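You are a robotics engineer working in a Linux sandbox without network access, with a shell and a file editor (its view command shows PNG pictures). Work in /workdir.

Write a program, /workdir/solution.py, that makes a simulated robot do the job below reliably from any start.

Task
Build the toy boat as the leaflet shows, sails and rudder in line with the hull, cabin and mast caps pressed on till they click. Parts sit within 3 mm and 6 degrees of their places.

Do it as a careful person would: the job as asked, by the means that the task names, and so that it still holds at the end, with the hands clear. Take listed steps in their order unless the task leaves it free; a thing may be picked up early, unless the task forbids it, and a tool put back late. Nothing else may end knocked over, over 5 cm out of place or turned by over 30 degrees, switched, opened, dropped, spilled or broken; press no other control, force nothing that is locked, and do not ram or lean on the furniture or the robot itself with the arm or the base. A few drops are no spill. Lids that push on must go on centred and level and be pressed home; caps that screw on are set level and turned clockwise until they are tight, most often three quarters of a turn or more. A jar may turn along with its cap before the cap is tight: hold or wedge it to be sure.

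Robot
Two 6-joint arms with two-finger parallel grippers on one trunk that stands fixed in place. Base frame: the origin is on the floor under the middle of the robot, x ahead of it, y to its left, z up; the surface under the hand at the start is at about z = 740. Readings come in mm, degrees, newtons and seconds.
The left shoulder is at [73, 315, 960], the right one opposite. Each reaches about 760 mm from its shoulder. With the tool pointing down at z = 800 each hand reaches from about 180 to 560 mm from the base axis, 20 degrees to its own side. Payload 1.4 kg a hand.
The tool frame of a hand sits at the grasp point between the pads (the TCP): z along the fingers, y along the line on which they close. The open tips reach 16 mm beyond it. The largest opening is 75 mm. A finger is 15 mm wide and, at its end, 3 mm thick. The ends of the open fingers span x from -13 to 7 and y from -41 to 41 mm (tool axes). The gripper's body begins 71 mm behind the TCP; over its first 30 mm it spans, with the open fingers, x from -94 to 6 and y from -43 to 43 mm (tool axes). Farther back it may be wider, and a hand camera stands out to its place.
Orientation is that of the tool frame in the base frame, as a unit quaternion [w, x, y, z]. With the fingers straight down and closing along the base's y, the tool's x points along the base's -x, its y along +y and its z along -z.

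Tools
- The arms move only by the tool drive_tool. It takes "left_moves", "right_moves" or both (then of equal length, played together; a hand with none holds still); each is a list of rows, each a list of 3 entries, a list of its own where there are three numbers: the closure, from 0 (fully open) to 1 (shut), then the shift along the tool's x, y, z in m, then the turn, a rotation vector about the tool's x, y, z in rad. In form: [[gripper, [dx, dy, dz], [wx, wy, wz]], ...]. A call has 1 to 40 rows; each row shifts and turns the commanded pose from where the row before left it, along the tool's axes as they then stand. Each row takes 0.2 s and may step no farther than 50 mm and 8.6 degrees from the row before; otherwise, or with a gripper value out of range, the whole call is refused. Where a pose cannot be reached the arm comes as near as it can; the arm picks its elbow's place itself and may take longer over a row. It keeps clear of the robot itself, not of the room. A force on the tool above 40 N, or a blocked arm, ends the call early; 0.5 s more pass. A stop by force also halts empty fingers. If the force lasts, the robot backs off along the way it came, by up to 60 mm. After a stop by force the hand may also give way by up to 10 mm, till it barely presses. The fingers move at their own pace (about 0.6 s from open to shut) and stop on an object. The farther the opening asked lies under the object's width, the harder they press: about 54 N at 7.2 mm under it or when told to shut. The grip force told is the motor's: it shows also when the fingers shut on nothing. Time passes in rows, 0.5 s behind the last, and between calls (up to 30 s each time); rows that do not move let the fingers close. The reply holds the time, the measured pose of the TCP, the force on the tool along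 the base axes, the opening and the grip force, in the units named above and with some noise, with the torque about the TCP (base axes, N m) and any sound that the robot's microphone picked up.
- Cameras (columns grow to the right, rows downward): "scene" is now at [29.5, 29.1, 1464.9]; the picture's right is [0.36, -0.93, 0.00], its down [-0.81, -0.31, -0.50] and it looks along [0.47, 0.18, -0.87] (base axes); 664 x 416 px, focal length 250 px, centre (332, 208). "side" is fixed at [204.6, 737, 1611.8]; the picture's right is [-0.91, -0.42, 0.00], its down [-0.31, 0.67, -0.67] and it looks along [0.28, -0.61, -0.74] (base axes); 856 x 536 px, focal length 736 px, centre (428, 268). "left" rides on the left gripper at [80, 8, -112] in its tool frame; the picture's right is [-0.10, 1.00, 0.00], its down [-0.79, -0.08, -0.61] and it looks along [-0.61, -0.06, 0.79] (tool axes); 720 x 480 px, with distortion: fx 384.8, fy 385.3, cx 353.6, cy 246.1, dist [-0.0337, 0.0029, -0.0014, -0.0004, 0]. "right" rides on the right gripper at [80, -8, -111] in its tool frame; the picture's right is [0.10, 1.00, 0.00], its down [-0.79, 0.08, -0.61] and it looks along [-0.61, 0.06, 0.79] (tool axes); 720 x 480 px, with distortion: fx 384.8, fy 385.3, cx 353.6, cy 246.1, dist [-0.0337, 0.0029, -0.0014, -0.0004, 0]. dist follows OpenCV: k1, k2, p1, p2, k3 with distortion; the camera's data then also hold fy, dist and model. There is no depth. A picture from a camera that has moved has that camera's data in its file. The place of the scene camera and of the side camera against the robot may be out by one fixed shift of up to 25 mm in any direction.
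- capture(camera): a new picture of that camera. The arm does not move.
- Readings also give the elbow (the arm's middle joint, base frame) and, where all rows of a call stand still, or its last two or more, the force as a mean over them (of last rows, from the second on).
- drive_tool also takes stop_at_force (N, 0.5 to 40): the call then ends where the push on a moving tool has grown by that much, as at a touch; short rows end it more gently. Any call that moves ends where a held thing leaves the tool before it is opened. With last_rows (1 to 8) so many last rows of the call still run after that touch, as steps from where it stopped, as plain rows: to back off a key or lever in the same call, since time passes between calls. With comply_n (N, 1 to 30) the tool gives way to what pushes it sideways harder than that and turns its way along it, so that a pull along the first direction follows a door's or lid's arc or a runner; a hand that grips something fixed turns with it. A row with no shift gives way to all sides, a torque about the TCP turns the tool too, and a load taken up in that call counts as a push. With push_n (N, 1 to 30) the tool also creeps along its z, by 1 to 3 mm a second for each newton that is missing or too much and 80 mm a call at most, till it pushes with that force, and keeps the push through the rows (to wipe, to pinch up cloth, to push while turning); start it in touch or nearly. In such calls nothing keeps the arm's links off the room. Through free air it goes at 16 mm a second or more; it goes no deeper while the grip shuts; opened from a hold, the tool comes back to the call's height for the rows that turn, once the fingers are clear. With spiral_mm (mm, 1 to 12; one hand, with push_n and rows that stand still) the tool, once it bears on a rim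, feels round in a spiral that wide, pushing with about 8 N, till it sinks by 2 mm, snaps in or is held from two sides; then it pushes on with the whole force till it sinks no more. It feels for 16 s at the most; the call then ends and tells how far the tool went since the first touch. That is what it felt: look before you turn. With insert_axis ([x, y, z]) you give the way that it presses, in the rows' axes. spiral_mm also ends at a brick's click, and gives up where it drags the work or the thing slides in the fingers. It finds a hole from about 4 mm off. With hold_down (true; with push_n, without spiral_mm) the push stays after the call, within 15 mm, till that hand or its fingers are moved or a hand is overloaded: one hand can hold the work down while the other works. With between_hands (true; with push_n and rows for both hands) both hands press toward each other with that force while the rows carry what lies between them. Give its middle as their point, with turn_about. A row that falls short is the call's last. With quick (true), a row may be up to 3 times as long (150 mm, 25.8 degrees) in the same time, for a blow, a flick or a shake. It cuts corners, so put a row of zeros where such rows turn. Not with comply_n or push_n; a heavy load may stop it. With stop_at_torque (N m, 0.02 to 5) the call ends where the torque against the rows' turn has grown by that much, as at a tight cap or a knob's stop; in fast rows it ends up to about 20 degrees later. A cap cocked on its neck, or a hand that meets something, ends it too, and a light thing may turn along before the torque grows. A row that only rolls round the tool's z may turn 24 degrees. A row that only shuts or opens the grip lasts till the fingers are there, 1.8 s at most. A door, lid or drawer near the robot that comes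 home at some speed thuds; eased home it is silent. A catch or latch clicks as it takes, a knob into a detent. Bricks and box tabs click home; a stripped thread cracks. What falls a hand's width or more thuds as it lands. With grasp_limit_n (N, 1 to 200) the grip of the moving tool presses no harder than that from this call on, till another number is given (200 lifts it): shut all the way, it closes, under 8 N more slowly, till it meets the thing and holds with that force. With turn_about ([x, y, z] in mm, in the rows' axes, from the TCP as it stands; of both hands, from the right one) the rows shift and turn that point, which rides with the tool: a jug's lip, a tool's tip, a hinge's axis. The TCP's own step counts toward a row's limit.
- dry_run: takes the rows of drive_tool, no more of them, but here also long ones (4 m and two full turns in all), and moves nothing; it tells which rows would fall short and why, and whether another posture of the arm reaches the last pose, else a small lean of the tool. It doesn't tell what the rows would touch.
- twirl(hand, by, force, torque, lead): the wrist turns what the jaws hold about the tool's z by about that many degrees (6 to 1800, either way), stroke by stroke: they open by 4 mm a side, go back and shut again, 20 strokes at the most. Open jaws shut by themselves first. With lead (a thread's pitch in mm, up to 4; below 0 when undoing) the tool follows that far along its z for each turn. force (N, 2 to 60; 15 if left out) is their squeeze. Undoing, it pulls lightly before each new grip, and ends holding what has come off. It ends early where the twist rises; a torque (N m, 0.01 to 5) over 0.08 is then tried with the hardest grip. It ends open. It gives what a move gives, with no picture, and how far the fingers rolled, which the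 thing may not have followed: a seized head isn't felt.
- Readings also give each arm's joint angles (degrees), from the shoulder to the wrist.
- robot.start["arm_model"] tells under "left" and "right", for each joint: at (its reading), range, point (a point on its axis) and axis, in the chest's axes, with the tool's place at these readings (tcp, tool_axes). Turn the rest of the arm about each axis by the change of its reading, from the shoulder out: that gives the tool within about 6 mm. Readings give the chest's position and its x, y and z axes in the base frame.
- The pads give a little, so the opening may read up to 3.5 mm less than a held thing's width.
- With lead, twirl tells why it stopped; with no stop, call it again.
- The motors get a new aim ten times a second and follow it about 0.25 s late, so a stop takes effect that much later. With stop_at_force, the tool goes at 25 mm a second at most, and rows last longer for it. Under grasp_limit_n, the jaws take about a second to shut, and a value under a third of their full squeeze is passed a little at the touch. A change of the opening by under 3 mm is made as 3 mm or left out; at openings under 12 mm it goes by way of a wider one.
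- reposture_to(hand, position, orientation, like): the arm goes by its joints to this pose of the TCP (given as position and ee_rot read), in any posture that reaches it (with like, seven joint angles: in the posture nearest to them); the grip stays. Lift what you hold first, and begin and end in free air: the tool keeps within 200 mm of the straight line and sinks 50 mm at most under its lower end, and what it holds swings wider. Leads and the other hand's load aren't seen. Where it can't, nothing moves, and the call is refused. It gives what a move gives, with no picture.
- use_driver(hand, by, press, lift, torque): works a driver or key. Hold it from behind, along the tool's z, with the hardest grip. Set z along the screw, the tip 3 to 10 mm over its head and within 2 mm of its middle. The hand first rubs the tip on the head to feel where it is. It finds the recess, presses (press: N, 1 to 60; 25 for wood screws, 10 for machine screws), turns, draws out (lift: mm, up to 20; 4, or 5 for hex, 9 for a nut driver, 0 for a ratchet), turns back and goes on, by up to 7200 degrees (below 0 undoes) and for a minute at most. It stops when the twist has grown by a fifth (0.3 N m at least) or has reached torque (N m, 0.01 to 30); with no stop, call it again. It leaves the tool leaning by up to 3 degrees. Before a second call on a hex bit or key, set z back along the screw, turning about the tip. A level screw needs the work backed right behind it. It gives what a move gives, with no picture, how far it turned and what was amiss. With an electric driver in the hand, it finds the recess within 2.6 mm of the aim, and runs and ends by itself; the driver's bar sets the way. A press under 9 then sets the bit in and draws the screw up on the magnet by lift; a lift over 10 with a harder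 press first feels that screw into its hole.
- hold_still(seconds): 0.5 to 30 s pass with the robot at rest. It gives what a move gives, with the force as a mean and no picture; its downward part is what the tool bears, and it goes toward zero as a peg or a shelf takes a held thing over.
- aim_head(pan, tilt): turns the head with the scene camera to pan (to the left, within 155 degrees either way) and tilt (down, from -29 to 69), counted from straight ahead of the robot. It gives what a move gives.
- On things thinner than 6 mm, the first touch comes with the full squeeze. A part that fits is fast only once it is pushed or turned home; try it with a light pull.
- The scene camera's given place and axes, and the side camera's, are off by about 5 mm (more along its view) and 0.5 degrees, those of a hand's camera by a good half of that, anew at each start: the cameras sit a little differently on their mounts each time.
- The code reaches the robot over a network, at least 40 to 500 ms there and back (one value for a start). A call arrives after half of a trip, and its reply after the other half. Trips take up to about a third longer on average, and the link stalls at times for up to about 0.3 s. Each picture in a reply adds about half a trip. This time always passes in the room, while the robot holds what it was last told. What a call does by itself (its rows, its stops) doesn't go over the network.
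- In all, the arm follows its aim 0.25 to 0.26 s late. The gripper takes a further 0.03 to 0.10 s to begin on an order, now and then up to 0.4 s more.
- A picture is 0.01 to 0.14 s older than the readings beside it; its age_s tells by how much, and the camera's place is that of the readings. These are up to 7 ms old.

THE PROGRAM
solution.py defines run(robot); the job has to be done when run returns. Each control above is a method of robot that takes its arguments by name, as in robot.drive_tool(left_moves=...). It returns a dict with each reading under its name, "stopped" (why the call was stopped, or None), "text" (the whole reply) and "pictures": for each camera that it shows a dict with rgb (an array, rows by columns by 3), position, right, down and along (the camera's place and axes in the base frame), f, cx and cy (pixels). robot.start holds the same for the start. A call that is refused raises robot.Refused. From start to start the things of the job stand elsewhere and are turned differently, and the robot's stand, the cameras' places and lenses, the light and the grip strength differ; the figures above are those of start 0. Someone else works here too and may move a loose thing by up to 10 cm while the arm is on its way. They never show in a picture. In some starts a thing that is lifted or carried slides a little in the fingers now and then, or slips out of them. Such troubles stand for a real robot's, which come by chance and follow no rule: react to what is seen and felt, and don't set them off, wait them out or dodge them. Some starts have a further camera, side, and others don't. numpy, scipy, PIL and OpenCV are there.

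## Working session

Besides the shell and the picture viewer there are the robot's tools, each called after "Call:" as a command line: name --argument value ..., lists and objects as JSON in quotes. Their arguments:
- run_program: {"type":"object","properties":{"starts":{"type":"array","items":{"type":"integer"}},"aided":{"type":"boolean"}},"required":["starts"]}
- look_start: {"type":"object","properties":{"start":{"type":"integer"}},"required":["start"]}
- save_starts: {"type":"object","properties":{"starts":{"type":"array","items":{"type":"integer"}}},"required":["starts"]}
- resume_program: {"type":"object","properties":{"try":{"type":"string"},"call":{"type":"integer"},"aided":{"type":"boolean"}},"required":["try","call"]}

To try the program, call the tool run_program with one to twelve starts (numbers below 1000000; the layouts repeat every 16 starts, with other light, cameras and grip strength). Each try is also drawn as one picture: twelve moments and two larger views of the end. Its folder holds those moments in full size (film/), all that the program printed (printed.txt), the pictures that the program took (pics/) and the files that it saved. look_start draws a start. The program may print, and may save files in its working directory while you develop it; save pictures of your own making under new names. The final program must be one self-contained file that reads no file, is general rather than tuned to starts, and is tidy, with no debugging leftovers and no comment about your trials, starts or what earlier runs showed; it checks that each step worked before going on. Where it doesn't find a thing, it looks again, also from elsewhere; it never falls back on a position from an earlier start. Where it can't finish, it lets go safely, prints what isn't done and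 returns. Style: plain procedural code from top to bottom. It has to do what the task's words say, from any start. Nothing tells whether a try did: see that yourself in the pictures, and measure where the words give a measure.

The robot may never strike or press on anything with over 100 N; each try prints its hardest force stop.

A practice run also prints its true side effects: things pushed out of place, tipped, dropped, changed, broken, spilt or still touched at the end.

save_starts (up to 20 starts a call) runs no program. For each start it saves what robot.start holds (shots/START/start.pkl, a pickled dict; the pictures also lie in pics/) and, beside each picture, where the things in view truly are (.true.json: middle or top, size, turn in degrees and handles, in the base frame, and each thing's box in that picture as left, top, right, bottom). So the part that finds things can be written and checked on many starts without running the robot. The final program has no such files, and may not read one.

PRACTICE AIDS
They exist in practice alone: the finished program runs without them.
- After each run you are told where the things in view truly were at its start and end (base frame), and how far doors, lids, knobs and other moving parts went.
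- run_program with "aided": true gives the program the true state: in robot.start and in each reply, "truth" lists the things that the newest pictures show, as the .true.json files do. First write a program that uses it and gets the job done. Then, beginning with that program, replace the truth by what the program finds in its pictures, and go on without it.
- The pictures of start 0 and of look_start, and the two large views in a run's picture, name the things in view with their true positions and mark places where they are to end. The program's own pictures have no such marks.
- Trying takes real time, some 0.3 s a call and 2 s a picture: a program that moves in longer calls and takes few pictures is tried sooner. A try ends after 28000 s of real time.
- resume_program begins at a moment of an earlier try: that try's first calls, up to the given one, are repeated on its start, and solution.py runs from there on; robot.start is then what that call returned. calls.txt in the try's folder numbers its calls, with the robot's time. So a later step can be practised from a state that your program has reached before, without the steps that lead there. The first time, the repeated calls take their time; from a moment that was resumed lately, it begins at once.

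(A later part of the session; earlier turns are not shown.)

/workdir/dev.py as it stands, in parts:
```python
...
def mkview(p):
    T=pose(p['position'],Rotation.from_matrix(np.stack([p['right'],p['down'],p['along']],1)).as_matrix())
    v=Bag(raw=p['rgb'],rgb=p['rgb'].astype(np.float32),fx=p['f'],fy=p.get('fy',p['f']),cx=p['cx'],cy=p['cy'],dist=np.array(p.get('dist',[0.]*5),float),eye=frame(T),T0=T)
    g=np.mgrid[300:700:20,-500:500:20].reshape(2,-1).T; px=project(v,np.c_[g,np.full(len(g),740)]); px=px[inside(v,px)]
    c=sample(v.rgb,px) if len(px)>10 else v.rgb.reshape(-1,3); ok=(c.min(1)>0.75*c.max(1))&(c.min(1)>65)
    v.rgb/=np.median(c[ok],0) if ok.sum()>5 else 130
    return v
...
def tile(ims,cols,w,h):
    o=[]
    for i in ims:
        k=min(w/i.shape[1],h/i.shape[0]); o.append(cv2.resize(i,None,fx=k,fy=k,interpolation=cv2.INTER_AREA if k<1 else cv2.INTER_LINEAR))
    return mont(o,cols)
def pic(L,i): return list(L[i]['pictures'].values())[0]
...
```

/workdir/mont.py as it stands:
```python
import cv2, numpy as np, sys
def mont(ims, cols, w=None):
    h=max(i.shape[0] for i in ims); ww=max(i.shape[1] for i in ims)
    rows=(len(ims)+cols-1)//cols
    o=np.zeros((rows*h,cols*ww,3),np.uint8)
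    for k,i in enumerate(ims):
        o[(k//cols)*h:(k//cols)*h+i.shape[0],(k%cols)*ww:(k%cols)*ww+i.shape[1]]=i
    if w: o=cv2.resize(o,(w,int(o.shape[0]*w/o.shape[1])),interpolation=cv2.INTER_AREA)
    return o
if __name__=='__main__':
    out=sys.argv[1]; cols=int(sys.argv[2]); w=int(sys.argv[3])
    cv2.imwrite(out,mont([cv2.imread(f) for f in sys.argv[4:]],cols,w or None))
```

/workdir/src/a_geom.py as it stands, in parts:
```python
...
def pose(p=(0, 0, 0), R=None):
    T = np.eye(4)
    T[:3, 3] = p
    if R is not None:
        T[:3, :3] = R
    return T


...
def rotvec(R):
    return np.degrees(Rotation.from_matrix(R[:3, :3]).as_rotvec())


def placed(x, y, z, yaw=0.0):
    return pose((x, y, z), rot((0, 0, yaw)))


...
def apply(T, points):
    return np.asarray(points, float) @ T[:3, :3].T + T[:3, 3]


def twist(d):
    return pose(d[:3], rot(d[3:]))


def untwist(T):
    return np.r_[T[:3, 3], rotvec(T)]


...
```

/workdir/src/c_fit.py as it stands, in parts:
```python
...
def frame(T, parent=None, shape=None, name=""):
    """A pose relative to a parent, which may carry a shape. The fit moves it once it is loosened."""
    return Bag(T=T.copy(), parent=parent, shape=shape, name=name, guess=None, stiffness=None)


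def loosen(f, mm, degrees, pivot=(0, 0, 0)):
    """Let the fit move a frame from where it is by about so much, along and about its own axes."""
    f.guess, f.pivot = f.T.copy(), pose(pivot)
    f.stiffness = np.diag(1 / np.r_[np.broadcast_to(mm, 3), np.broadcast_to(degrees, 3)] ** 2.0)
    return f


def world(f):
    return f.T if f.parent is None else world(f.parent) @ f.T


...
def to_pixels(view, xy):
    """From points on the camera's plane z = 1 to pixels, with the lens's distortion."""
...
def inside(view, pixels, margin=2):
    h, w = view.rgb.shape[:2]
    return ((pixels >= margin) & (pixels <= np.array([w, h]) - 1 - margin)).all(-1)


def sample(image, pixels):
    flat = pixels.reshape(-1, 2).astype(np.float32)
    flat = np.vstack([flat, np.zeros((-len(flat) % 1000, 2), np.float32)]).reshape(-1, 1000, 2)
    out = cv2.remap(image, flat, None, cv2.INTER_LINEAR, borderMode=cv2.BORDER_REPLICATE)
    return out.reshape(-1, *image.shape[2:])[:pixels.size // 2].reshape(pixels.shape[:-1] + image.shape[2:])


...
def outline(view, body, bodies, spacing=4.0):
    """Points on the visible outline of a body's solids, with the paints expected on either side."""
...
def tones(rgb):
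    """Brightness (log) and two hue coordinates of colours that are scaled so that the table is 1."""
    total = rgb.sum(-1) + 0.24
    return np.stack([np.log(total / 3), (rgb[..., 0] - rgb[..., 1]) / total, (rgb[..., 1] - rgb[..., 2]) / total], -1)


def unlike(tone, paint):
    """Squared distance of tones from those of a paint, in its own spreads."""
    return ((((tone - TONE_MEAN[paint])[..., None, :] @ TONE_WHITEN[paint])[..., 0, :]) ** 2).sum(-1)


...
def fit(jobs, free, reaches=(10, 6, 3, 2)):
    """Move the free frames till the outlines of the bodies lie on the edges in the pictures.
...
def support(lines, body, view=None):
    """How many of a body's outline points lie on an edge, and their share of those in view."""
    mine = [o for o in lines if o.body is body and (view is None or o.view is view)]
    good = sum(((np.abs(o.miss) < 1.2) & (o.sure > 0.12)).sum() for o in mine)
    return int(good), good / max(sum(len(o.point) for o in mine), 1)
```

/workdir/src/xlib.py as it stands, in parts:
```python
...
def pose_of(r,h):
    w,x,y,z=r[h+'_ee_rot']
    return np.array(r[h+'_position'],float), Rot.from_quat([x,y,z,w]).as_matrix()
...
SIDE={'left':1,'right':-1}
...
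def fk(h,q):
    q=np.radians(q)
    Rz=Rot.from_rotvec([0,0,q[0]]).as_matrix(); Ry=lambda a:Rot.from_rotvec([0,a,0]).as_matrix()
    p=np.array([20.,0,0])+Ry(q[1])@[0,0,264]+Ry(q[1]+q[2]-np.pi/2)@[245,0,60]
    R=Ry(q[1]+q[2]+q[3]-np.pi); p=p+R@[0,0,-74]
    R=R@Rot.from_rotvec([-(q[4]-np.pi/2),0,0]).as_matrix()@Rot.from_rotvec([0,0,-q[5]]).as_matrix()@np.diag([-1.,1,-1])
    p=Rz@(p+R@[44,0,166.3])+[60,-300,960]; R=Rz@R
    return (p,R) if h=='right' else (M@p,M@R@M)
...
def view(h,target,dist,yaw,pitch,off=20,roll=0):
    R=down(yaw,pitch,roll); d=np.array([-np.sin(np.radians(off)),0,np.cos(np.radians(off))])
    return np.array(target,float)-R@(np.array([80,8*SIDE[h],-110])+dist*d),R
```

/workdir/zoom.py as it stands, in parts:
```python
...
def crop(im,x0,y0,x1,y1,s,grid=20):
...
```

```bash
cd /workdir; cat > cal1.py <<'E'
from dev import *
sys.path.insert(0,'src'); import xlib
L=pickle.load(open('runs/005_start0/log.pkl','rb'))
hull=frame(placed(385,117,740,167),shape=HULL,name='hull')
out=[]
for i,r in enumerate(L):
    if r['tag'] in('cal','step','hyst') and r.get('pictures'):
        h=list(r['pictures'])[0]; v=mkview(pic(L,i)); loosen(v.eye,8,3)
        l=fit([(v,[hull],[hull])],[v.eye],(36,30,24,16,10,6,4,2,2)); n,s=support(l,hull)
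        q=np.delete(L[i-1][h+'_joint angles'],2); p,R=xlib.pose_of(L[i-1],h)
        out.append(dict(i=i,h=h,tag=r['tag'],q=q,T=v.eye.T,T0=v.T0,tool=pose(p,R),cmd=pose(*r['cmd'][h]),n=n,s=s,cover=v.eye.cover,F=L[i-1][h+'_contact_force']))
pickle.dump(out,open('cal1.pkl','wb'))
for o in out:
    E=o['T']@inv(o['T0']); tt=E@o['tool']
    if o['tag']=='cal': print(o['h'][0],o['n'],round(o['s'],2),o['q'].round(0),rotvec(E).round(1),(tt[:3,3]-o['tool'][:3,3]).round(1))
S=[o for o in out if o['tag']!='cal']; z=S[0]; zt=z['T']@inv(z['T0'])@z['tool']
for o in S:
    tt=o['T']@inv(o['T0'])@o['tool']
    print(o['tag'],(o['cmd']-z['cmd'])[:3,3].round(0),'read',(o['tool']-z['tool'])[:3,3].round(1),'true',(tt-zt)[:3,3].round(1),rotvec(tt@inv(zt)).round(1),o['q'].round(1))
ims=[r['pictures'][c]['rgb'][::-1,::-1,::-1] for r in L if r['tag']=='outside' for c in r['pictures']]
cv2.imwrite('view/a.png',mont(ims[0::2]+ims[1::2],3,1950))
E
python3 cal1.py
```

```text
r 41 0.11 [ 46.  14.  92.  52.  75. -57.] [-2.5 -0.2  1.1] [-3.1 -6.6 -6.9]
r 61 0.19 [44. 54. 35. 81. 85. 55.] [-0.3  1.3 -0.9] [-2.4 -1.9 -1.9]
r 474 0.77 [ 50.   7. 121.  17.  86. -34.] [-3.5  5.1 -4.1] [  1.6 -20.6 -15.2]
r 27 0.07 [ 48.  47.  61.  47.  67. -51.] [-1.4 -1.9  0.2] [ 4.  -2.3 -7.3]
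r 55 0.1 [ 40.  42.  72.  62.  60. -81.] [-1.2 -3.   3.5] [-2.5 -5.9 -4.8]
r 124 0.33 [ 90.  13. 109.  38. 135.  53.] [-0.6  3.4 -3.6] [  2.  -10.9  -7.1]
r 94 0.24 [35. 30. 75. 61. 69. 57.] [-3.4  1.6 -0.3] [ -8.5 -14.2  -4.7]
r 88 0.18 [ 66.  44.  53.  76. 106. -15.] [-2.8  1.   0.7] [-5.3 -8.5 -6.3]
r 50 0.09 [ 69.  32.  83.  42. 114.   3.] [-0.7  1.  -0.1] [-6.8 -3.4 -2.1]
r 34 0.12 [ 42.  16. 106.  35.  86. 102.] [-2.7  1.7  0.3] [ -8.7 -11.6  -2.7]
r 34 0.05 [ 50.  21. 107.  29.  89. -60.] [-0.8  1.1  0.5] [-4.7 -2.6 -2.3]
r 50 0.11 [51. 40. 77. 38. 92. 66.] [-1.4  1.6  0.8] [-8.4 -2.2 -6.3]
r 35 0.09 [58. 18. 79. 67. 93. 19.] [-0.1  0.7 -0.3] [-1.3 -0.7 -1. ]
r 141 0.34 [ 47.  53.  45.  71.  79. -88.] [-5.7  0.5 -1.8] [ -5.7 -14.7  -8.2]
r 30 0.08 [ 40.  35.  71.  62.  64. -86.] [ 0.2  0.5 -0.4] [0.7 1.1 1.3]
r 117 0.19 [ 67.  -5. 137.   3. 102. -12.] [-4.7  1.6  0.2] [ -6.7  -7.  -17.6]
r 492 0.87 [ 36.  50.  46.  73.  65. -60.] [-4.9  5.8 -4.4] [ -3.1 -20.   -6.9]
r 157 0.43 [ 78.  16.  92.  62. 117.  33.] [-2.1  2.3 -5. ] [  6.  -17.6  -7.8]
r 71 0.18 [44. 32. 80. 50. 79. 70.] [-3.3  2.6 -3.6] [ -9.8 -14.2  -2. ]
r 22 0.08 [38. 59. 31. 78. 82. 44.] [ 2.  -0.2  0.5] [-0.2  7.5  2.4]
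r 314 0.97 [ 65.  30.  82.  55. 116.  64.] [ 0.1 -0.5 -4. ] [18.2 -4.5  7.6]
r 483 0.83 [ 47.  -1. 118.  27.  88.  -2.] [-3.   5.1 -4.2] [  2.2 -16.5 -13.6]
l 231 0.9 [ 49.  25.  86.  66. 119.  45.] [ 2.  -1.1 -2. ] [-0.1 -2.9  2.7]
l 524 0.91 [22. 48. 55. 78. 82. 83.] [ 1.2 -1.6 -2.6] [-1.  -0.5 -0.4]
l 346 0.97 [18. 14. 92. 66. 82. 56.] [ 1.4 -1.7 -2.4] [-1.2 -0.1  0.6]
l 288 0.89 [ 42. -15. 134.  45. 111.  19.] [ 2.  -1.6 -1.8] [ 0.4 -1.4  4.1]
l 334 0.98 [27. 11. 88. 73. 92. -4.] [ 1.8 -1.7 -2.4] [-0.1 -2.4  3.1]
l 317 0.97 [31. 11. 85. 78. 87. 24.] [ 1.5 -2.1 -2.2] [ 0.6 -0.5  0.2]
l 394 0.82 [  27.   -5.  129.   38.   82. -105.] [ 1.7 -2.1 -2.3] [ 1.5 -3.5  5.4]
l 312 0.89 [ 36. -20. 120.  59.  90. -59.] [ 1.5 -2.4 -1.9] [ 0.3 -2.1  5.2]
l 310 0.94 [ 42. -18. 133.  44. 110.  64.] [ 2.1 -1.6 -1.6] [-1.2 -1.3  3.8]
l 442 0.95 [33. 24. 90. 60. 84. 52.] [ 1.3 -1.9 -2.4] [ 0.  -0.9  0.6]
l 343 0.99 [ 44.  10. 102.  63. 106.  51.] [ 1.7 -1.3 -2.1] [-0.  -2.7  2.2]
l 359 0.99 [ 46.  10.  98.  69. 105.  16.] [ 1.4 -1.6 -2.1] [ 1.2 -2.5  1.5]
l 341 0.98 [ 56. -10. 120.  57. 109. -74.] [ 1.4 -2.1 -2. ] [ 0.4 -4.5  4.8]
l 308 0.92 [ 52.  -1. 112.  59. 105.  25.] [ 1.5 -1.9 -2.2] [-0.1 -2.7  2.7]
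l 292 0.86 [49.  1. 95. 69. 96. 68.] [ 1.5 -1.8 -2. ] [-1.2 -3.8  4. ]
l 128 0.56 [ 89. -44. 152.  57. 135.  59.] [ 2.  -2.9 -1.6] [-2.6 -3.4  5. ]
l 261 0.95 [ 60. -26. 140.  41. 121.  35.] [ 2.  -2.3 -1.4] [-0.7 -1.7  3.8]
l 401 0.94 [ 58.   6. 100.  67. 108.  79.] [ 2.  -1.9 -2.5] [-2.1 -4.5  0.2]
l 519 0.96 [ 45.   8.  99.  62. 108. 104.] [ 1.9 -1.4 -2.4] [-2.7 -3.6  1.7]
l 262 0.89 [ 28. -44. 151.  37.  86.  26.] [ 2.2 -2.5 -1.3] [-0.6 -0.4  3. ]
l 259 0.88 [ 28. -44. 151.  37.  86.  25.] [ 2.3 -2.5 -1.1] [-0.4  0.2  2.9]
l 426 0.81 [ 41.   6. 102.  65. 107. 117.] [ 1.7 -1.3 -2.4] [-2.9 -4.7  2.3]
step [0. 0. 0.] read [0. 0. 0.] true [0. 0. 0.] [0. 0. 0.] [53.2 33.4 84.6 37.3 95.5 12.1]
step [1. 0. 0.] read [ 0.7  0.1 -0.7] true [ 0.7 -0.8 -0.2] [-0.1 -0.  -0.1] [53.2 33.5 84.4 37.3 95.5 12.1]
step [2. 0. 0.] read [ 0.7  0.1 -0.6] true [ 1.7 -0.4  0.9] [-0.4  0.1 -0.2] [53.2 33.5 84.4 37.3 95.5 12.1]
step [3. 0. 0.] read [2.  1.1 0.4] true [ 2.8 -0.   0.6] [ 0.2 -0.  -0.3] [53.1 33.8 83.8 37.6 95.5 12.1]
step [4. 0. 0.] read [ 3.3  0.6 -0.5] true [2.6 0.4 0.6] [-0.  -0.3  0. ] [53.  34.  83.7 37.6 95.5 12. ]
step [5. 0. 0.] read [ 3.4  0.7 -0.4] true [ 3.1  0.9 -0.1] [0.  0.2 0.1] [53.  34.  83.7 37.6 95.5 12. ]
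step [4. 0. 0.] read [ 3.4  0.7 -0.4] true [3.4 0.1 1.1] [-0.2  0.  -0.5] [53.  34.  83.7 37.6 95.5 12. ]
step [3. 0. 0.] read [ 1.9  0.1 -1.3] true [ 3.2 -0.1  0.1] [-0.4 -0.3  0.1] [53.  34.  83.9 37.6 95.5 12.2]
step [2. 0. 0.] read [ 0.1 -0.2 -2.8] true [ 0.5 -0.8 -2.3] [-0.5  0.  -0.3] [53.2 34.  84.2 37.7 95.5 12.3]
step [1. 0. 0.] read [-0.7 -0.9 -3.5] true [-3.7 -1.4 -1.1] [-0.2 -0.   0.3] [53.2 33.9 84.4 37.6 95.5 12.3]
step [0. 0. 0.] read [-1.6 -0.9 -3.1] true [-4.  -1.8 -0.2] [-0.1  0.   0.4] [53.4 33.8 84.5 37.7 95.6 12.5]
hyst [0. 0. 0.] read [-2.1 -1.8 -3.8] true [-9.2  2.3 -1.5] [-0.1  0.2  3.2] [53.3 33.6 84.9 37.6 95.6 12.4]
hyst [0. 0. 0.] read [-0.6 -0.4 -1.1] true [-0.1 -0.8  0.6] [-0.4 -0.7 -1.1] [53.4 33.1 85.3 36.7 96.  13. ]
step [0. 1. 0.] read [-0.6  0.4 -0.9] true [-0.1 -1.1  1.1] [-0.4 -0.7 -0.8] [53.4 33.3 84.9 37.  96.  13. ]
step [0. 2. 0.] read [-0.2  2.3 -0.9] true [-1.   1.4  0.8] [-0.3 -0.5 -0.6] [53.5 33.8 84.2 37.3 96.  13. ]
step [0. 3. 0.] read [-0.4  3.  -0.9] true [-1.5  1.5  0.6] [-0.1 -0.3 -0.2] [53.6 33.9 84.  37.3 96.  13. ]
step [0. 4. 0.] read [-0.4  3.9 -1.1] true [-0.8  2.2 -1.2] [ 0.3 -0.1  0. ] [53.7 34.  83.8 37.4 96.  13. ]
step [0. 5. 0.] read [ 0.   6.  -0.6] true [-0.4  6.6 -1.6] [0.  0.3 0.4] [53.8 34.4 83.2 37.6 96.  13. ]
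step [0. 4. 0.] read [-0.3  5.  -1.5] true [-1.4  3.9 -0.8] [-0.3  0.1 -0.1] [53.8 34.3 83.4 37.7 96.  13. ]
step [0. 3. 0.] read [-1.   2.5 -3. ] true [-1.6  2.4 -3.5] [-0.3 -0.1 -1.2] [53.6 34.3 83.8 37.6 96.  13. ]
step [0. 2. 0.] read [-1.   2.5 -3. ] true [-0.9  1.7 -1.9] [-0.5 -0.2 -0.9] [53.6 34.3 83.8 37.6 96.  13. ]
step [0. 1. 0.] read [-1.9  0.2 -3.9] true [-4.5 -0.9 -0.7] [ 0.1 -0.  -0.1] [53.6 34.  84.3 37.6 96.  13. ]
step [0. 0. 0.] read [-2.3 -0.6 -3.3] true [-6.  -2.8  1.9] [-0.5 -0.6 -0.6] [53.5 33.7 84.6 37.6 96.  13. ]
hyst [0. 0. 0.] read [-2.4 -1.1 -2.6] true [-5.  -2.8  0.7] [-0.5 -0.6 -0.3] [53.5 33.6 84.6 37.8 96.1 13.2]
hyst [0. 0. 0.] read [-0.4  0.1 -0.9] true [ 1.8 -1.8  0.8] [-0.  -0.4 -0.9] [53.3 33.4 84.8 37.1 95.6 12.5]
step [0. 0. 1.] read [-1.2  0.6 -0.4] true [-1.7 -0.  -0.3] [-0.  -0.4 -0.3] [53.4 33.4 84.7 37.3 95.6 12.5]
step [0. 0. 2.] read [-0.8  0.5  0. ] true [-2.5  0.  -0.1] [ 0.2 -0.1  0.1] [53.3 33.4 84.6 37.3 95.6 12.5]
step [0. 0. 3.] read [-1.2  0.5  1. ] true [-2.1 -1.5  2.6] [-0.1  0.1 -0.6] [53.4 33.4 84.4 37.7 95.6 12.5]
step [0. 0. 4.] read [-0.7  0.3  1.5] true [-2.   0.2  3. ] [-0.4  0.5 -0.3] [53.3 33.3 84.3 37.8 95.6 12.5]
step [0. 0. 5.] read [-0.9  0.2  2.8] true [-2.6 -0.6  3.8] [-0.3  0.3 -0.5] [53.4 33.3 84.  38.1 95.6 12.5]
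step [0. 0. 4.] read [-1.6 -0.5  1.9] true [-2.8 -1.7  4.8] [ 0.2 -0.5  0.2] [53.4 33.3 84.2 38.1 95.6 12.6]
step [0. 0. 3.] read [-1.7 -0.6  1.3] true [-4.  -2.2  2.8] [ 0.1 -0.1 -0.4] [53.4 33.3 84.2 38.1 95.6 12.6]
step [0. 0. 2.] read [-1.4 -0.5  1.1] true [-3.6 -2.   2.8] [-0.2 -0.1  0.1] [53.4 33.4 84.3 38.  95.6 12.6]
step [0. 0. 1.] read [-1.2 -0.4  0.1] true [-3.4 -1.7  1.7] [-0.2 -0.2 -0.3] [53.3 33.4 84.4 37.8 95.6 12.6]
step [0. 0. 0.] read [-1.2 -0.5  0. ] true [-3.  -1.2  1.2] [-0.3 -0.3  0.1] [53.3 33.4 84.4 37.8 95.6 12.6]
hyst [0. 0. 0.] read [-1.  -0.4  0.2] true [-2.6 -1.5  1.3] [-0.1  0.  -0. ] [53.3 33.4 84.4 37.7 95.6 12.6]
hyst [0. 0. 0.] read [-0.8 -0.4 -4.3] true [-3.3 -2.8 -1. ] [ 0.4 -0.2 -0.1] [53.3 33.8 84.9 37.  95.6 12.6]
```

View /workdir/view/a.png

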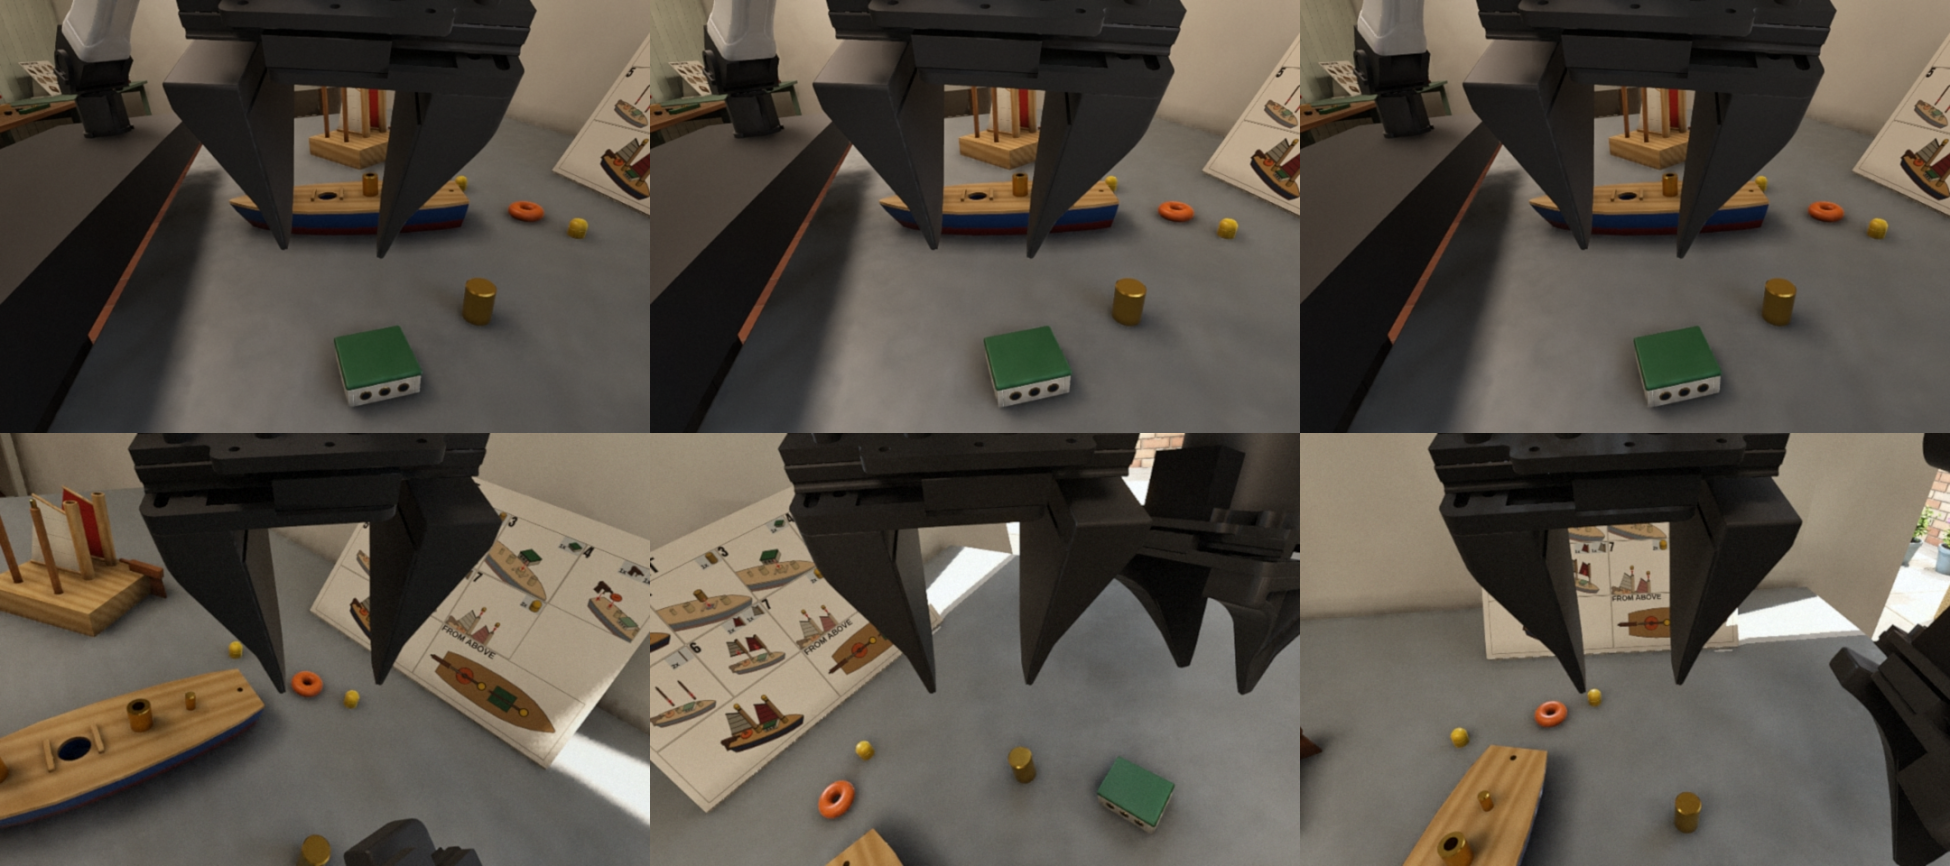

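```bash
cd /workdir; cat >> src/c_fit.py <<'E'


def likeness(view, paint):
    """A picture of how much each pixel looks like a paint rather than like the table or the fingers."""
    if paint not in view.maps:
        if "tone" not in view.maps:
            view.maps["tone"] = tones(cv2.GaussianBlur(view.rgb, (0, 0), 0.8))
            view.maps["plain"] = np.minimum(*(unlike(view.maps["tone"], PAINT[p]) for p in ("table", "finger")))
        d = unlike(view.maps["tone"], paint)
        view.maps[paint] = (np.clip(0.5 + (view.maps["plain"] - d) / 8, 0, 1) / (1 + (d / 14) ** 2)).astype(np.float32)
    return view.maps[paint]


def rate(view, bodies, shown, moves, gap=3.0):
    """How well the bodies' colours match the picture after each of these moves (in the camera's frame)."""
    score, count = np.zeros(len(moves)), 0
    for body in bodies:
        o = outline(view, body, shown, 4.0)
        p = apply(inv(world(view.eye)) @ world(body), o.point)
        step = np.c_[o.normal, np.zeros(len(p))] * p[:, 2:] * gap / view.fx
        thin = np.arange(len(p)) % (1 + len(p) // 150) == 0
        for paint in set(o.inner) - {PAINT["dark"]}:
            k = thin & (o.inner == paint)
            if not k.any():
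                continue
            for sign in (-1, 1):
                q = (p[k] + sign * step[k]) @ moves[:, :3, :3].transpose(0, 2, 1) + moves[:, None, :3, 3]
                pixels = to_pixels(view, q[..., :2] / np.maximum(q[..., 2:], 1))
                score -= sign * (sample(likeness(view, paint), pixels) * inside(view, pixels)).sum(1)
            count += k.sum()
    return score / max(count, 1)


def grid(*axes):
    return np.stack(np.meshgrid(*axes, indexing="ij"), -1).reshape(-1, len(axes))


def span(limit, step):
    return np.arange(-int(limit / step), int(limit / step) + 1) * step


def twists(d):
    moves = np.tile(np.eye(4), (len(d), 1, 1))
    moves[:, :3, :3], moves[:, :3, 3] = rot(d[:, 3:]), d[:, :3]
    return moves


def best_turn(view, bodies, shown, degrees):
    """The turn of the camera, of up to so many degrees, that brings the bodies onto their colours."""
    moves = twists(grid([0], [0], [0], span(degrees, 0.8), span(degrees, 0.8), span(degrees, 3.0)))
    return inv(moves[rate(view, bodies, shown, moves, 4.0).argmax()])
E
sed -i 's/eye=frame(T),T0=T)/eye=frame(T),T0=T,maps={})/' dev.py
python3 - <<'E'
s=open('/workdir/cal1.py').read()
s=s.replace("l=fit([(v,[hull],[hull])],[v.eye],(36,30,24,16,10,6,4,2,2))","v.eye.T=v.eye.T@best_turn(v,[hull],[hull],11); loosen(v.eye,15,4); l=fit([(v,[hull],[hull])],[v.eye],(20,14,10,6,4,2,2))")
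s=s.replace("    if o['tag']=='cal': print(","    if o['tag']=='cal' and o['h']=='right': print(").replace(",o['q'].round(1))",",o['s'].round(2))")
open('/workdir/cal1.py','w').write(s)
E
time python3 cal1.py
```

```text
r 477 0.88 [ 46.  14.  92.  52.  75. -57.] [-4.6  5.  -4.7] [  0.6 -22.2 -10.9]
r 321 0.99 [44. 54. 35. 81. 85. 55.] [-4.5  3.2 -4.6] [  5.4 -13.7  -8.7]
r 479 0.78 [ 50.   7. 121.  17.  86. -34.] [-3.5  5.1 -4.1] [  1.5 -20.6 -15.2]
r 509 0.92 [ 48.  47.  61.  47.  67. -51.] [-5.3  5.4 -4.2] [ -0.4 -22.8 -13.8]
r 552 0.8 [ 40.  42.  72.  62.  60. -81.] [-6.   5.3 -4.1] [  1.1 -23.6  -6.4]
r 214 0.54 [ 90.  13. 109.  38. 135.  53.] [-2.8 -0.2 -2.9] [ 17.  -22.2 -12.1]
r 237 0.93 [35. 30. 75. 61. 69. 57.] [-4.4  5.5 -4.5] [  6.  -12.2  -6.3]
r 347 0.73 [ 66.  44.  53.  76. 106. -15.] [-4.1  0.9 -4.5] [  5.7 -23.5  -6.9]
r 537 0.91 [ 69.  32.  83.  42. 114.   3.] [-3.4  1.6 -4.2] [  9.1 -23.3 -14.3]
r 276 1.0 [ 42.  16. 106.  35.  86. 102.] [-3.7  4.7 -4.4] [  9.3 -15.5 -13.2]
r 512 0.76 [ 50.  21. 107.  29.  89. -60.] [-4.   4.2 -4.7] [  2.1 -24.2 -12.6]
r 394 0.96 [51. 40. 77. 38. 92. 66.] [-4.   3.9 -4.7] [  8.8 -18.3 -13.1]
r 346 0.9 [58. 18. 79. 67. 93. 19.] [-4.5  2.7 -4.9] [  4.9 -20.2  -8.2]
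r 412 0.85 [ 47.  53.  45.  71.  79. -88.] [-5.2  4.  -4.6] [  1.1 -25.4  -9.8]
r 406 0.97 [ 40.  35.  71.  62.  64. -86.] [-5.4  5.7 -4.2] [  0.9 -23.5 -10.4]
r 459 0.8 [ 67.  -5. 137.   3. 102. -12.] [-3.5  4.  -3.5] [  8.  -22.1 -18.8]
r 492 0.87 [ 36.  50.  46.  73.  65. -60.] [-4.9  5.7 -4.4] [ -3.1 -20.   -6.8]
r 329 0.87 [ 78.  16.  92.  62. 117.  33.] [-3.5 -0.2 -4.3] [ 12.1 -22.1  -9. ]
r 346 0.92 [44. 32. 80. 50. 79. 70.] [-4.7  4.7 -4.6] [  8.1 -15.5  -9.3]
r 318 0.94 [38. 59. 31. 78. 82. 44.] [-6.2  6.9 -4.8] [ -5.  -20.2 -20.8]
r 311 0.96 [ 65.  30.  82.  55. 116.  64.] [ 0.1 -0.5 -4. ] [18.2 -4.4  7.6]
r 483 0.83 [ 47.  -1. 118.  27.  88.  -2.] [-3.   5.1 -4.2] [  2.2 -16.5 -13.5]
step [0. 0. 0.] read [0. 0. 0.] true [0. 0. 0.] [0. 0. 0.] 0.88
step [1. 0. 0.] read [ 0.7  0.1 -0.7] true [ 0.4  0.4 -0.8] [ 0. -0.  0.] 0.89
step [2. 0. 0.] read [ 0.7  0.1 -0.6] true [ 0.3  0.5 -0.7] [ 0.  -0.   0.1] 0.89
step [3. 0. 0.] read [2.  1.1 0.4] true [1.4 1.8 0.2] [-0.  -0.   0.1] 0.92
step [4. 0. 0.] read [ 3.3  0.6 -0.5] true [ 1.6  1.9 -0.7] [-0.1 -0.   0. ] 0.91
step [5. 0. 0.] read [ 3.4  0.7 -0.4] true [ 1.7  2.1 -0.6] [-0.1 -0.   0. ] 0.91
step [4. 0. 0.] read [ 3.4  0.7 -0.4] true [ 1.7  2.  -0.6] [-0.1 -0.   0. ] 0.91
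step [3. 0. 0.] read [ 1.9  0.1 -1.3] true [ 0.8  1.  -1.7] [-0.2  0.1 -0.1] 0.9
step [2. 0. 0.] read [ 0.1 -0.2 -2.8] true [-0.3 -0.  -3.3] [-0.4  0.3 -0.3] 0.88
step [1. 0. 0.] read [-0.7 -0.9 -3.5] true [-0.9 -1.  -4.3] [-0.5  0.4 -0.2] 0.86
step [0. 0. 0.] read [-1.6 -0.9 -3.1] true [-1.5 -1.  -3.8] [-0.5  0.4 -0.3] 0.84
hyst [0. 0. 0.] read [-2.1 -1.8 -3.8] true [-3.2 -1.3 -4.5] [-0.6  0.6 -0.1] 0.85
hyst [0. 0. 0.] read [-0.6 -0.4 -1.1] true [-0.5 -0.3 -1.2] [-0.  -0.5 -0.9] 0.88
step [0. 1. 0.] read [-0.6  0.4 -0.9] true [-0.3  0.3 -1. ] [-0.1 -0.4 -0.9] 0.89
step [0. 2. 0.] read [-0.2  2.3 -0.9] true [ 0.1  2.2 -1.1] [-0.  -0.3 -0.8] 0.9
step [0. 3. 0.] read [-0.4  3.  -0.9] true [-0.   2.6 -1.2] [-0.  -0.3 -0.7] 0.9
step [0. 4. 0.] read [-0.4  3.9 -1.1] true [ 0.   3.5 -1.6] [-0.  -0.3 -0.7] 0.9
step [0. 5. 0.] read [ 0.   6.  -0.6] true [ 0.2  5.8 -0.9] [-0.1 -0.4 -0.5] 0.92
step [0. 4. 0.] read [-0.3  5.  -1.5] true [-0.3  4.7 -2.2] [-0.1 -0.2 -0.6] 0.91
step [0. 3. 0.] read [-1.   2.5 -3. ] true [-1.9  3.2 -3.8] [-0.4 -0.  -0.6] 0.89
step [0. 2. 0.] read [-1.   2.5 -3. ] true [-1.9  3.1 -3.8] [-0.4 -0.  -0.6] 0.88
step [0. 1. 0.] read [-1.9  0.2 -3.9] true [-3.5  1.3 -4.5] [-0.7  0.2 -0.5] 0.86
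step [0. 0. 0.] read [-2.3 -0.6 -3.3] true [-4.   0.7 -3.9] [-0.7  0.1 -0.5] 0.85
hyst [0. 0. 0.] read [-2.4 -1.1 -2.6] true [-3.3 -0.7 -3.1] [-0.7  0.2 -0.9] 0.88
hyst [0. 0. 0.] read [-0.4  0.1 -0.9] true [-1.5  0.9 -1.2] [ 0.  -0.  -0.2] 0.89
step [0. 0. 1.] read [-1.2  0.6 -0.4] true [-1.6  0.9 -0.7] [ 0.  -0.1 -0.2] 0.9
step [0. 0. 2.] read [-0.8  0.5  0. ] true [-1.5  1.  -0.3] [ 0.  -0.  -0.2] 0.9
step [0. 0. 3.] read [-1.2  0.5  1. ] true [-1.8  0.9  0.5] [-0.1 -0.  -0.2] 0.91
step [0. 0. 4.] read [-0.7  0.3  1.5] true [-1.6  1.1  1. ] [-0.1 -0.  -0.3] 0.91
step [0. 0. 5.] read [-0.9  0.2  2.8] true [-1.6  0.7  2.3] [-0.1  0.1 -0.4] 0.91
step [0. 0. 4.] read [-1.6 -0.5  1.9] true [-2.3  0.1  1.2] [-0.2  0.2 -0.2] 0.9
step [0. 0. 3.] read [-1.7 -0.6  1.3] true [-2.3 -0.2  1. ] [-0.2  0.3 -0.2] 0.9
step [0. 0. 2.] read [-1.4 -0.5  1.1] true [-2.   0.1  1.2] [-0.2  0.1 -0.2] 0.9
step [0. 0. 1.] read [-1.2 -0.4  0.1] true [-2.2  0.4  0. ] [-0.2  0.1 -0.4] 0.9
step [0. 0. 0.] read [-1.2 -0.5  0. ] true [-2.2  0.3 -0.1] [-0.1  0.1 -0.4] 0.89
hyst [0. 0. 0.] read [-1.  -0.4  0.2] true [-2.1  0.6  0.2] [-0.2  0.2 -0.3] 0.9
hyst [0. 0. 0.] read [-0.8 -0.4 -4.3] true [-2.   0.5 -5. ] [-0.2  0.2 -0.3] 0.85
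real	0m28.216s
user	0m26.590s
sys	0m0.926s
```

```bash
cd /workdir; cat > cal2.py <<'E'
from dev import *
sys.path.insert(0,'src'); import xlib
from scipy.optimize import least_squares
out=[o for o in pickle.load(open('cal1.pkl','rb')) if o['s']>.7 and (o['tag']=='cal' or o['i']%5==0)]
def com(h,q):
    # potential energy per unit masses -> torques
    def U(q):
        a=np.radians(q); z1=264*np.cos(a[1]); z2=z1+252*np.cos(a[1]+a[2]-np.radians(13.8))
        p,R=xlib.fk(h,q); g=p+R@[-30,0,-110]
        return 1.2*z1/2+1.0*(z1+z2)/2+.5*z2+1.0*g[2]
    return np.array([(U(q+np.eye(6)[j]*.01)-U(q))/np.radians(.01) for j in range(6)])*9.81e-3
for o in out: o['tau']=-com(o['h'],o['q']); o['C']=inv(pose(*xlib.fk(o['h'],o['q'])))@o['T0']
def run(use,label):
    n=6+6+6+6+6
    def res(x,show=False):
        H=placed(385,117,740)@twist(np.r_[x[0],x[1],0,0,0,x[2]])@placed(-385,-117,-740); r=[]
        for o in out:
            y=x[3:3+n] if o['h']=='left' else x[3+n:]
            q=o['q']+y[:6]+y[6:12]*o['tau']+y[12:18]*np.tanh(o['tau']/.05)
            B=placed(60,xlib.SIDE[o['h']]*300,920)
            tool=B@twist(y[24:30])@inv(B)@pose(*xlib.fk(o['h'],q)); T=tool@o['C']@twist(y[18:24]); Tm=H@o['T']
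            E=Tm@inv(T); r.append(np.r_[apply(E,tool[:3,3])-tool[:3,3],rotvec(E)*4])
        r=np.array(r)
        if show: return r
        sig=np.r_[[4]*6,[use[0]]*6,[use[1]]*6,[3]*3,[.4]*3,[use[2]*5]*3,[use[2]]*3]
        return np.r_[r.ravel(),x[:3]/.5,x[3:]/np.r_[sig,sig]]
    s=least_squares(res,np.zeros(3+2*n),loss='soft_l1'); r=res(s.x,True); print(label,'hull',s.x[:3])
    for k,h in enumerate(('left','right')):
        m=np.array([o['h']==h for o in out]); y=s.x[3+k*n:3+(k+1)*n]
        print(' ',h,'med abs',np.median(np.abs(r[m]),0)*1.48/[1,1,1,4,4,4],'\n    off',y[:6],'comp',y[6:12],'play',y[12:18],'\n    cam',y[18:24],'base',y[24:])
run((1e-3,1e-3,1e-3),'offsets'); run((1,1e-3,1e-3),'+compliance'); run((1,1,1e-3),'+play'); run((1,1,1),'+base')
print(np.array([o['tau'] for o in out]).std(0),np.array([o['tau'] for o in out]).mean(0))
E
time python3 cal2.py
```

```text
offsets hull [-0.82 -6.54 -2.21]
  left med abs [0.85 0.45 1.38 0.11 0.22 0.23] 
    off [ 2.08  0.16 -0.23 -0.69  1.84 -2.85] comp [ 0.  0. -0. -0. -0.  0.] play [ 0.  0. -0.  0. -0.  0.] 
    cam [-0.31  0.6  -1.65 -0.06  0.07  0.09] base [-0.  0.  0.  0. -0. -0.]
  right med abs [0.99 0.69 0.95 0.07 0.11 0.15] 
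    off [-2.11  1.04 -0.4   5.01  1.21  4.66] comp [ 0. -0. -0.  0.  0.  0.] play [ 0.  0. -0.  0.  0.  0.] 
    cam [ 1.56 -1.09  0.57 -0.05  0.06  0.03] base [ 0.  0. -0. -0. -0. -0.]
+compliance hull [-1.12 -5.12 -2.12]
  left med abs [1.18 0.47 1.16 0.12 0.13 0.22] 
    off [ 1.92 -0.1   1.89 -0.94  1.81 -2.92] comp [-0.    0.02 -0.34  0.27 -0.61  0.3 ] play [0. 0. 0. 0. 0. 0.] 
    cam [-0.18  1.19 -2.34 -0.08  0.07  0.08] base [-0.  0. -0.  0. -0. -0.]
  right med abs [1.04 0.86 0.87 0.14 0.08 0.15] 
    off [-1.97  1.4   0.62  5.06  1.22  4.71] comp [ 0.   -0.02 -0.28  0.56  0.17  0.12] play [-0.  0.  0. -0.  0.  0.] 
    cam [ 1.48 -1.6   0.98 -0.07  0.05  0.03] base [ 0.  0. -0. -0. -0. -0.]
+play hull [-1.09 -5.24 -2.12]
  left med abs [1.23 0.61 1.12 0.11 0.13 0.26] 
    off [ 1.94 -0.2   1.23 -0.91  1.82 -2.89] comp [-0.    0.01 -0.24  0.14 -0.51  0.01] play [-0.    0.15  0.07  0.06 -0.01  0.09] 
    cam [-0.16  1.07 -2.24 -0.06  0.07  0.08] base [-0.  0. -0.  0. -0. -0.]
  right med abs [1.02 0.82 0.89 0.12 0.08 0.15] 
    off [-1.98  1.3   0.58  5.09  1.22  4.69] comp [-0.   -0.02 -0.27  0.57 -0.01  0.01] play [-0.    0.08  0.04 -0.03  0.04  0.03] 
    cam [ 1.48 -1.62  0.99 -0.07  0.05  0.02] base [ 0.  0. -0. -0. -0. -0.]
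+base hull [-0.04  0.02 -0.77]
  left med abs [0.43 0.85 0.5  0.11 0.09 0.14] 
    off [ 0.76  0.36  0.36 -0.64  1.11 -2.47] comp [ 0.    0.05 -0.12  0.32 -0.35 -0.01] play [-0.   -0.01  0.02  0.05  0.07  0.06] 
    cam [-0.1   0.79 -1.53  0.01  0.05  0.07] base [-1.12  0.58 -0.65  0.32 -0.98 -0.05]
  right med abs [0.67 0.64 0.55 0.03 0.1  0.13] 
    off [-0.33  0.69  0.93  5.35  0.55  5.16] comp [-0.    0.03 -0.31  0.7   0.05  0.02] play [0.   0.04 0.06 0.06 0.09 0.06] 
    cam [ 1.4  -0.54 -0.16 -0.07  0.04  0.02] base [15.67 -2.78 -4.67 -0.21 -0.85 -0.02]
[0.   3.01 0.17 0.21 0.13 0.03] [ 0.    7.41  5.14  0.29 -0.    0.  ]
real	0m48.374s
user	0m54.318s
sys	0m0.249s
```

```bash
cd /workdir; cat > /tmp/f.py <<'E'
import sys; sys.path[:0]=['/workdir','/workdir/src']
from dev import *; import xlib; from zoom import crop,bgr
L=pickle.load(open('runs/005_start0/log.pkl','rb'))
for h in('left','right'):
    C=[untwist(inv(pose(*xlib.pose_of(L[i-1],h)))@mkview(pic(L,i)).T0) for i,r in enumerate(L) if r['tag'] in('cal','finger') and h in r.get('pictures',{})]
    print(h,np.round(np.mean(C,0),3).tolist(),np.std(C,0))
I=[i for i,r in enumerate(L) if r['tag']=='finger']
print([(L[i-1]['left_opening'],L[i-1]['right_opening']) for i in I])
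g=lambda im:(255*(im/255.)**.55).astype(np.uint8)
L1=pickle.load(open('runs/004_start1/log.pkl','rb'))
cv2.imwrite('view/a.png',mont([crop(g(bgr(L1,35)),50,170,650,480,3),crop(g(bgr(L,I[8])),100,170,650,480,3)],1))
E
python3 /tmp/f.py
```

```text
left [80.535, 7.448, -110.362, -28.365, -31.32, 91.798] [0.57 0.44 0.22 0.09 0.09 0.06]
right [80.3, -7.78, -110.959, -30.527, -27.705, 81.153] [0.31 0.36 0.28 0.1  0.08 0.05]
[(74.9, 74.9), (44.9, 74.9), (23.1, 74.9), (10.9, 74.9), (0.0, 74.9), (74.9, 74.9), (74.9, 74.9), (74.9, 44.9), (74.9, 23.1), (74.9, 10.9), (74.9, 0.0), (74.9, 74.6)]
```

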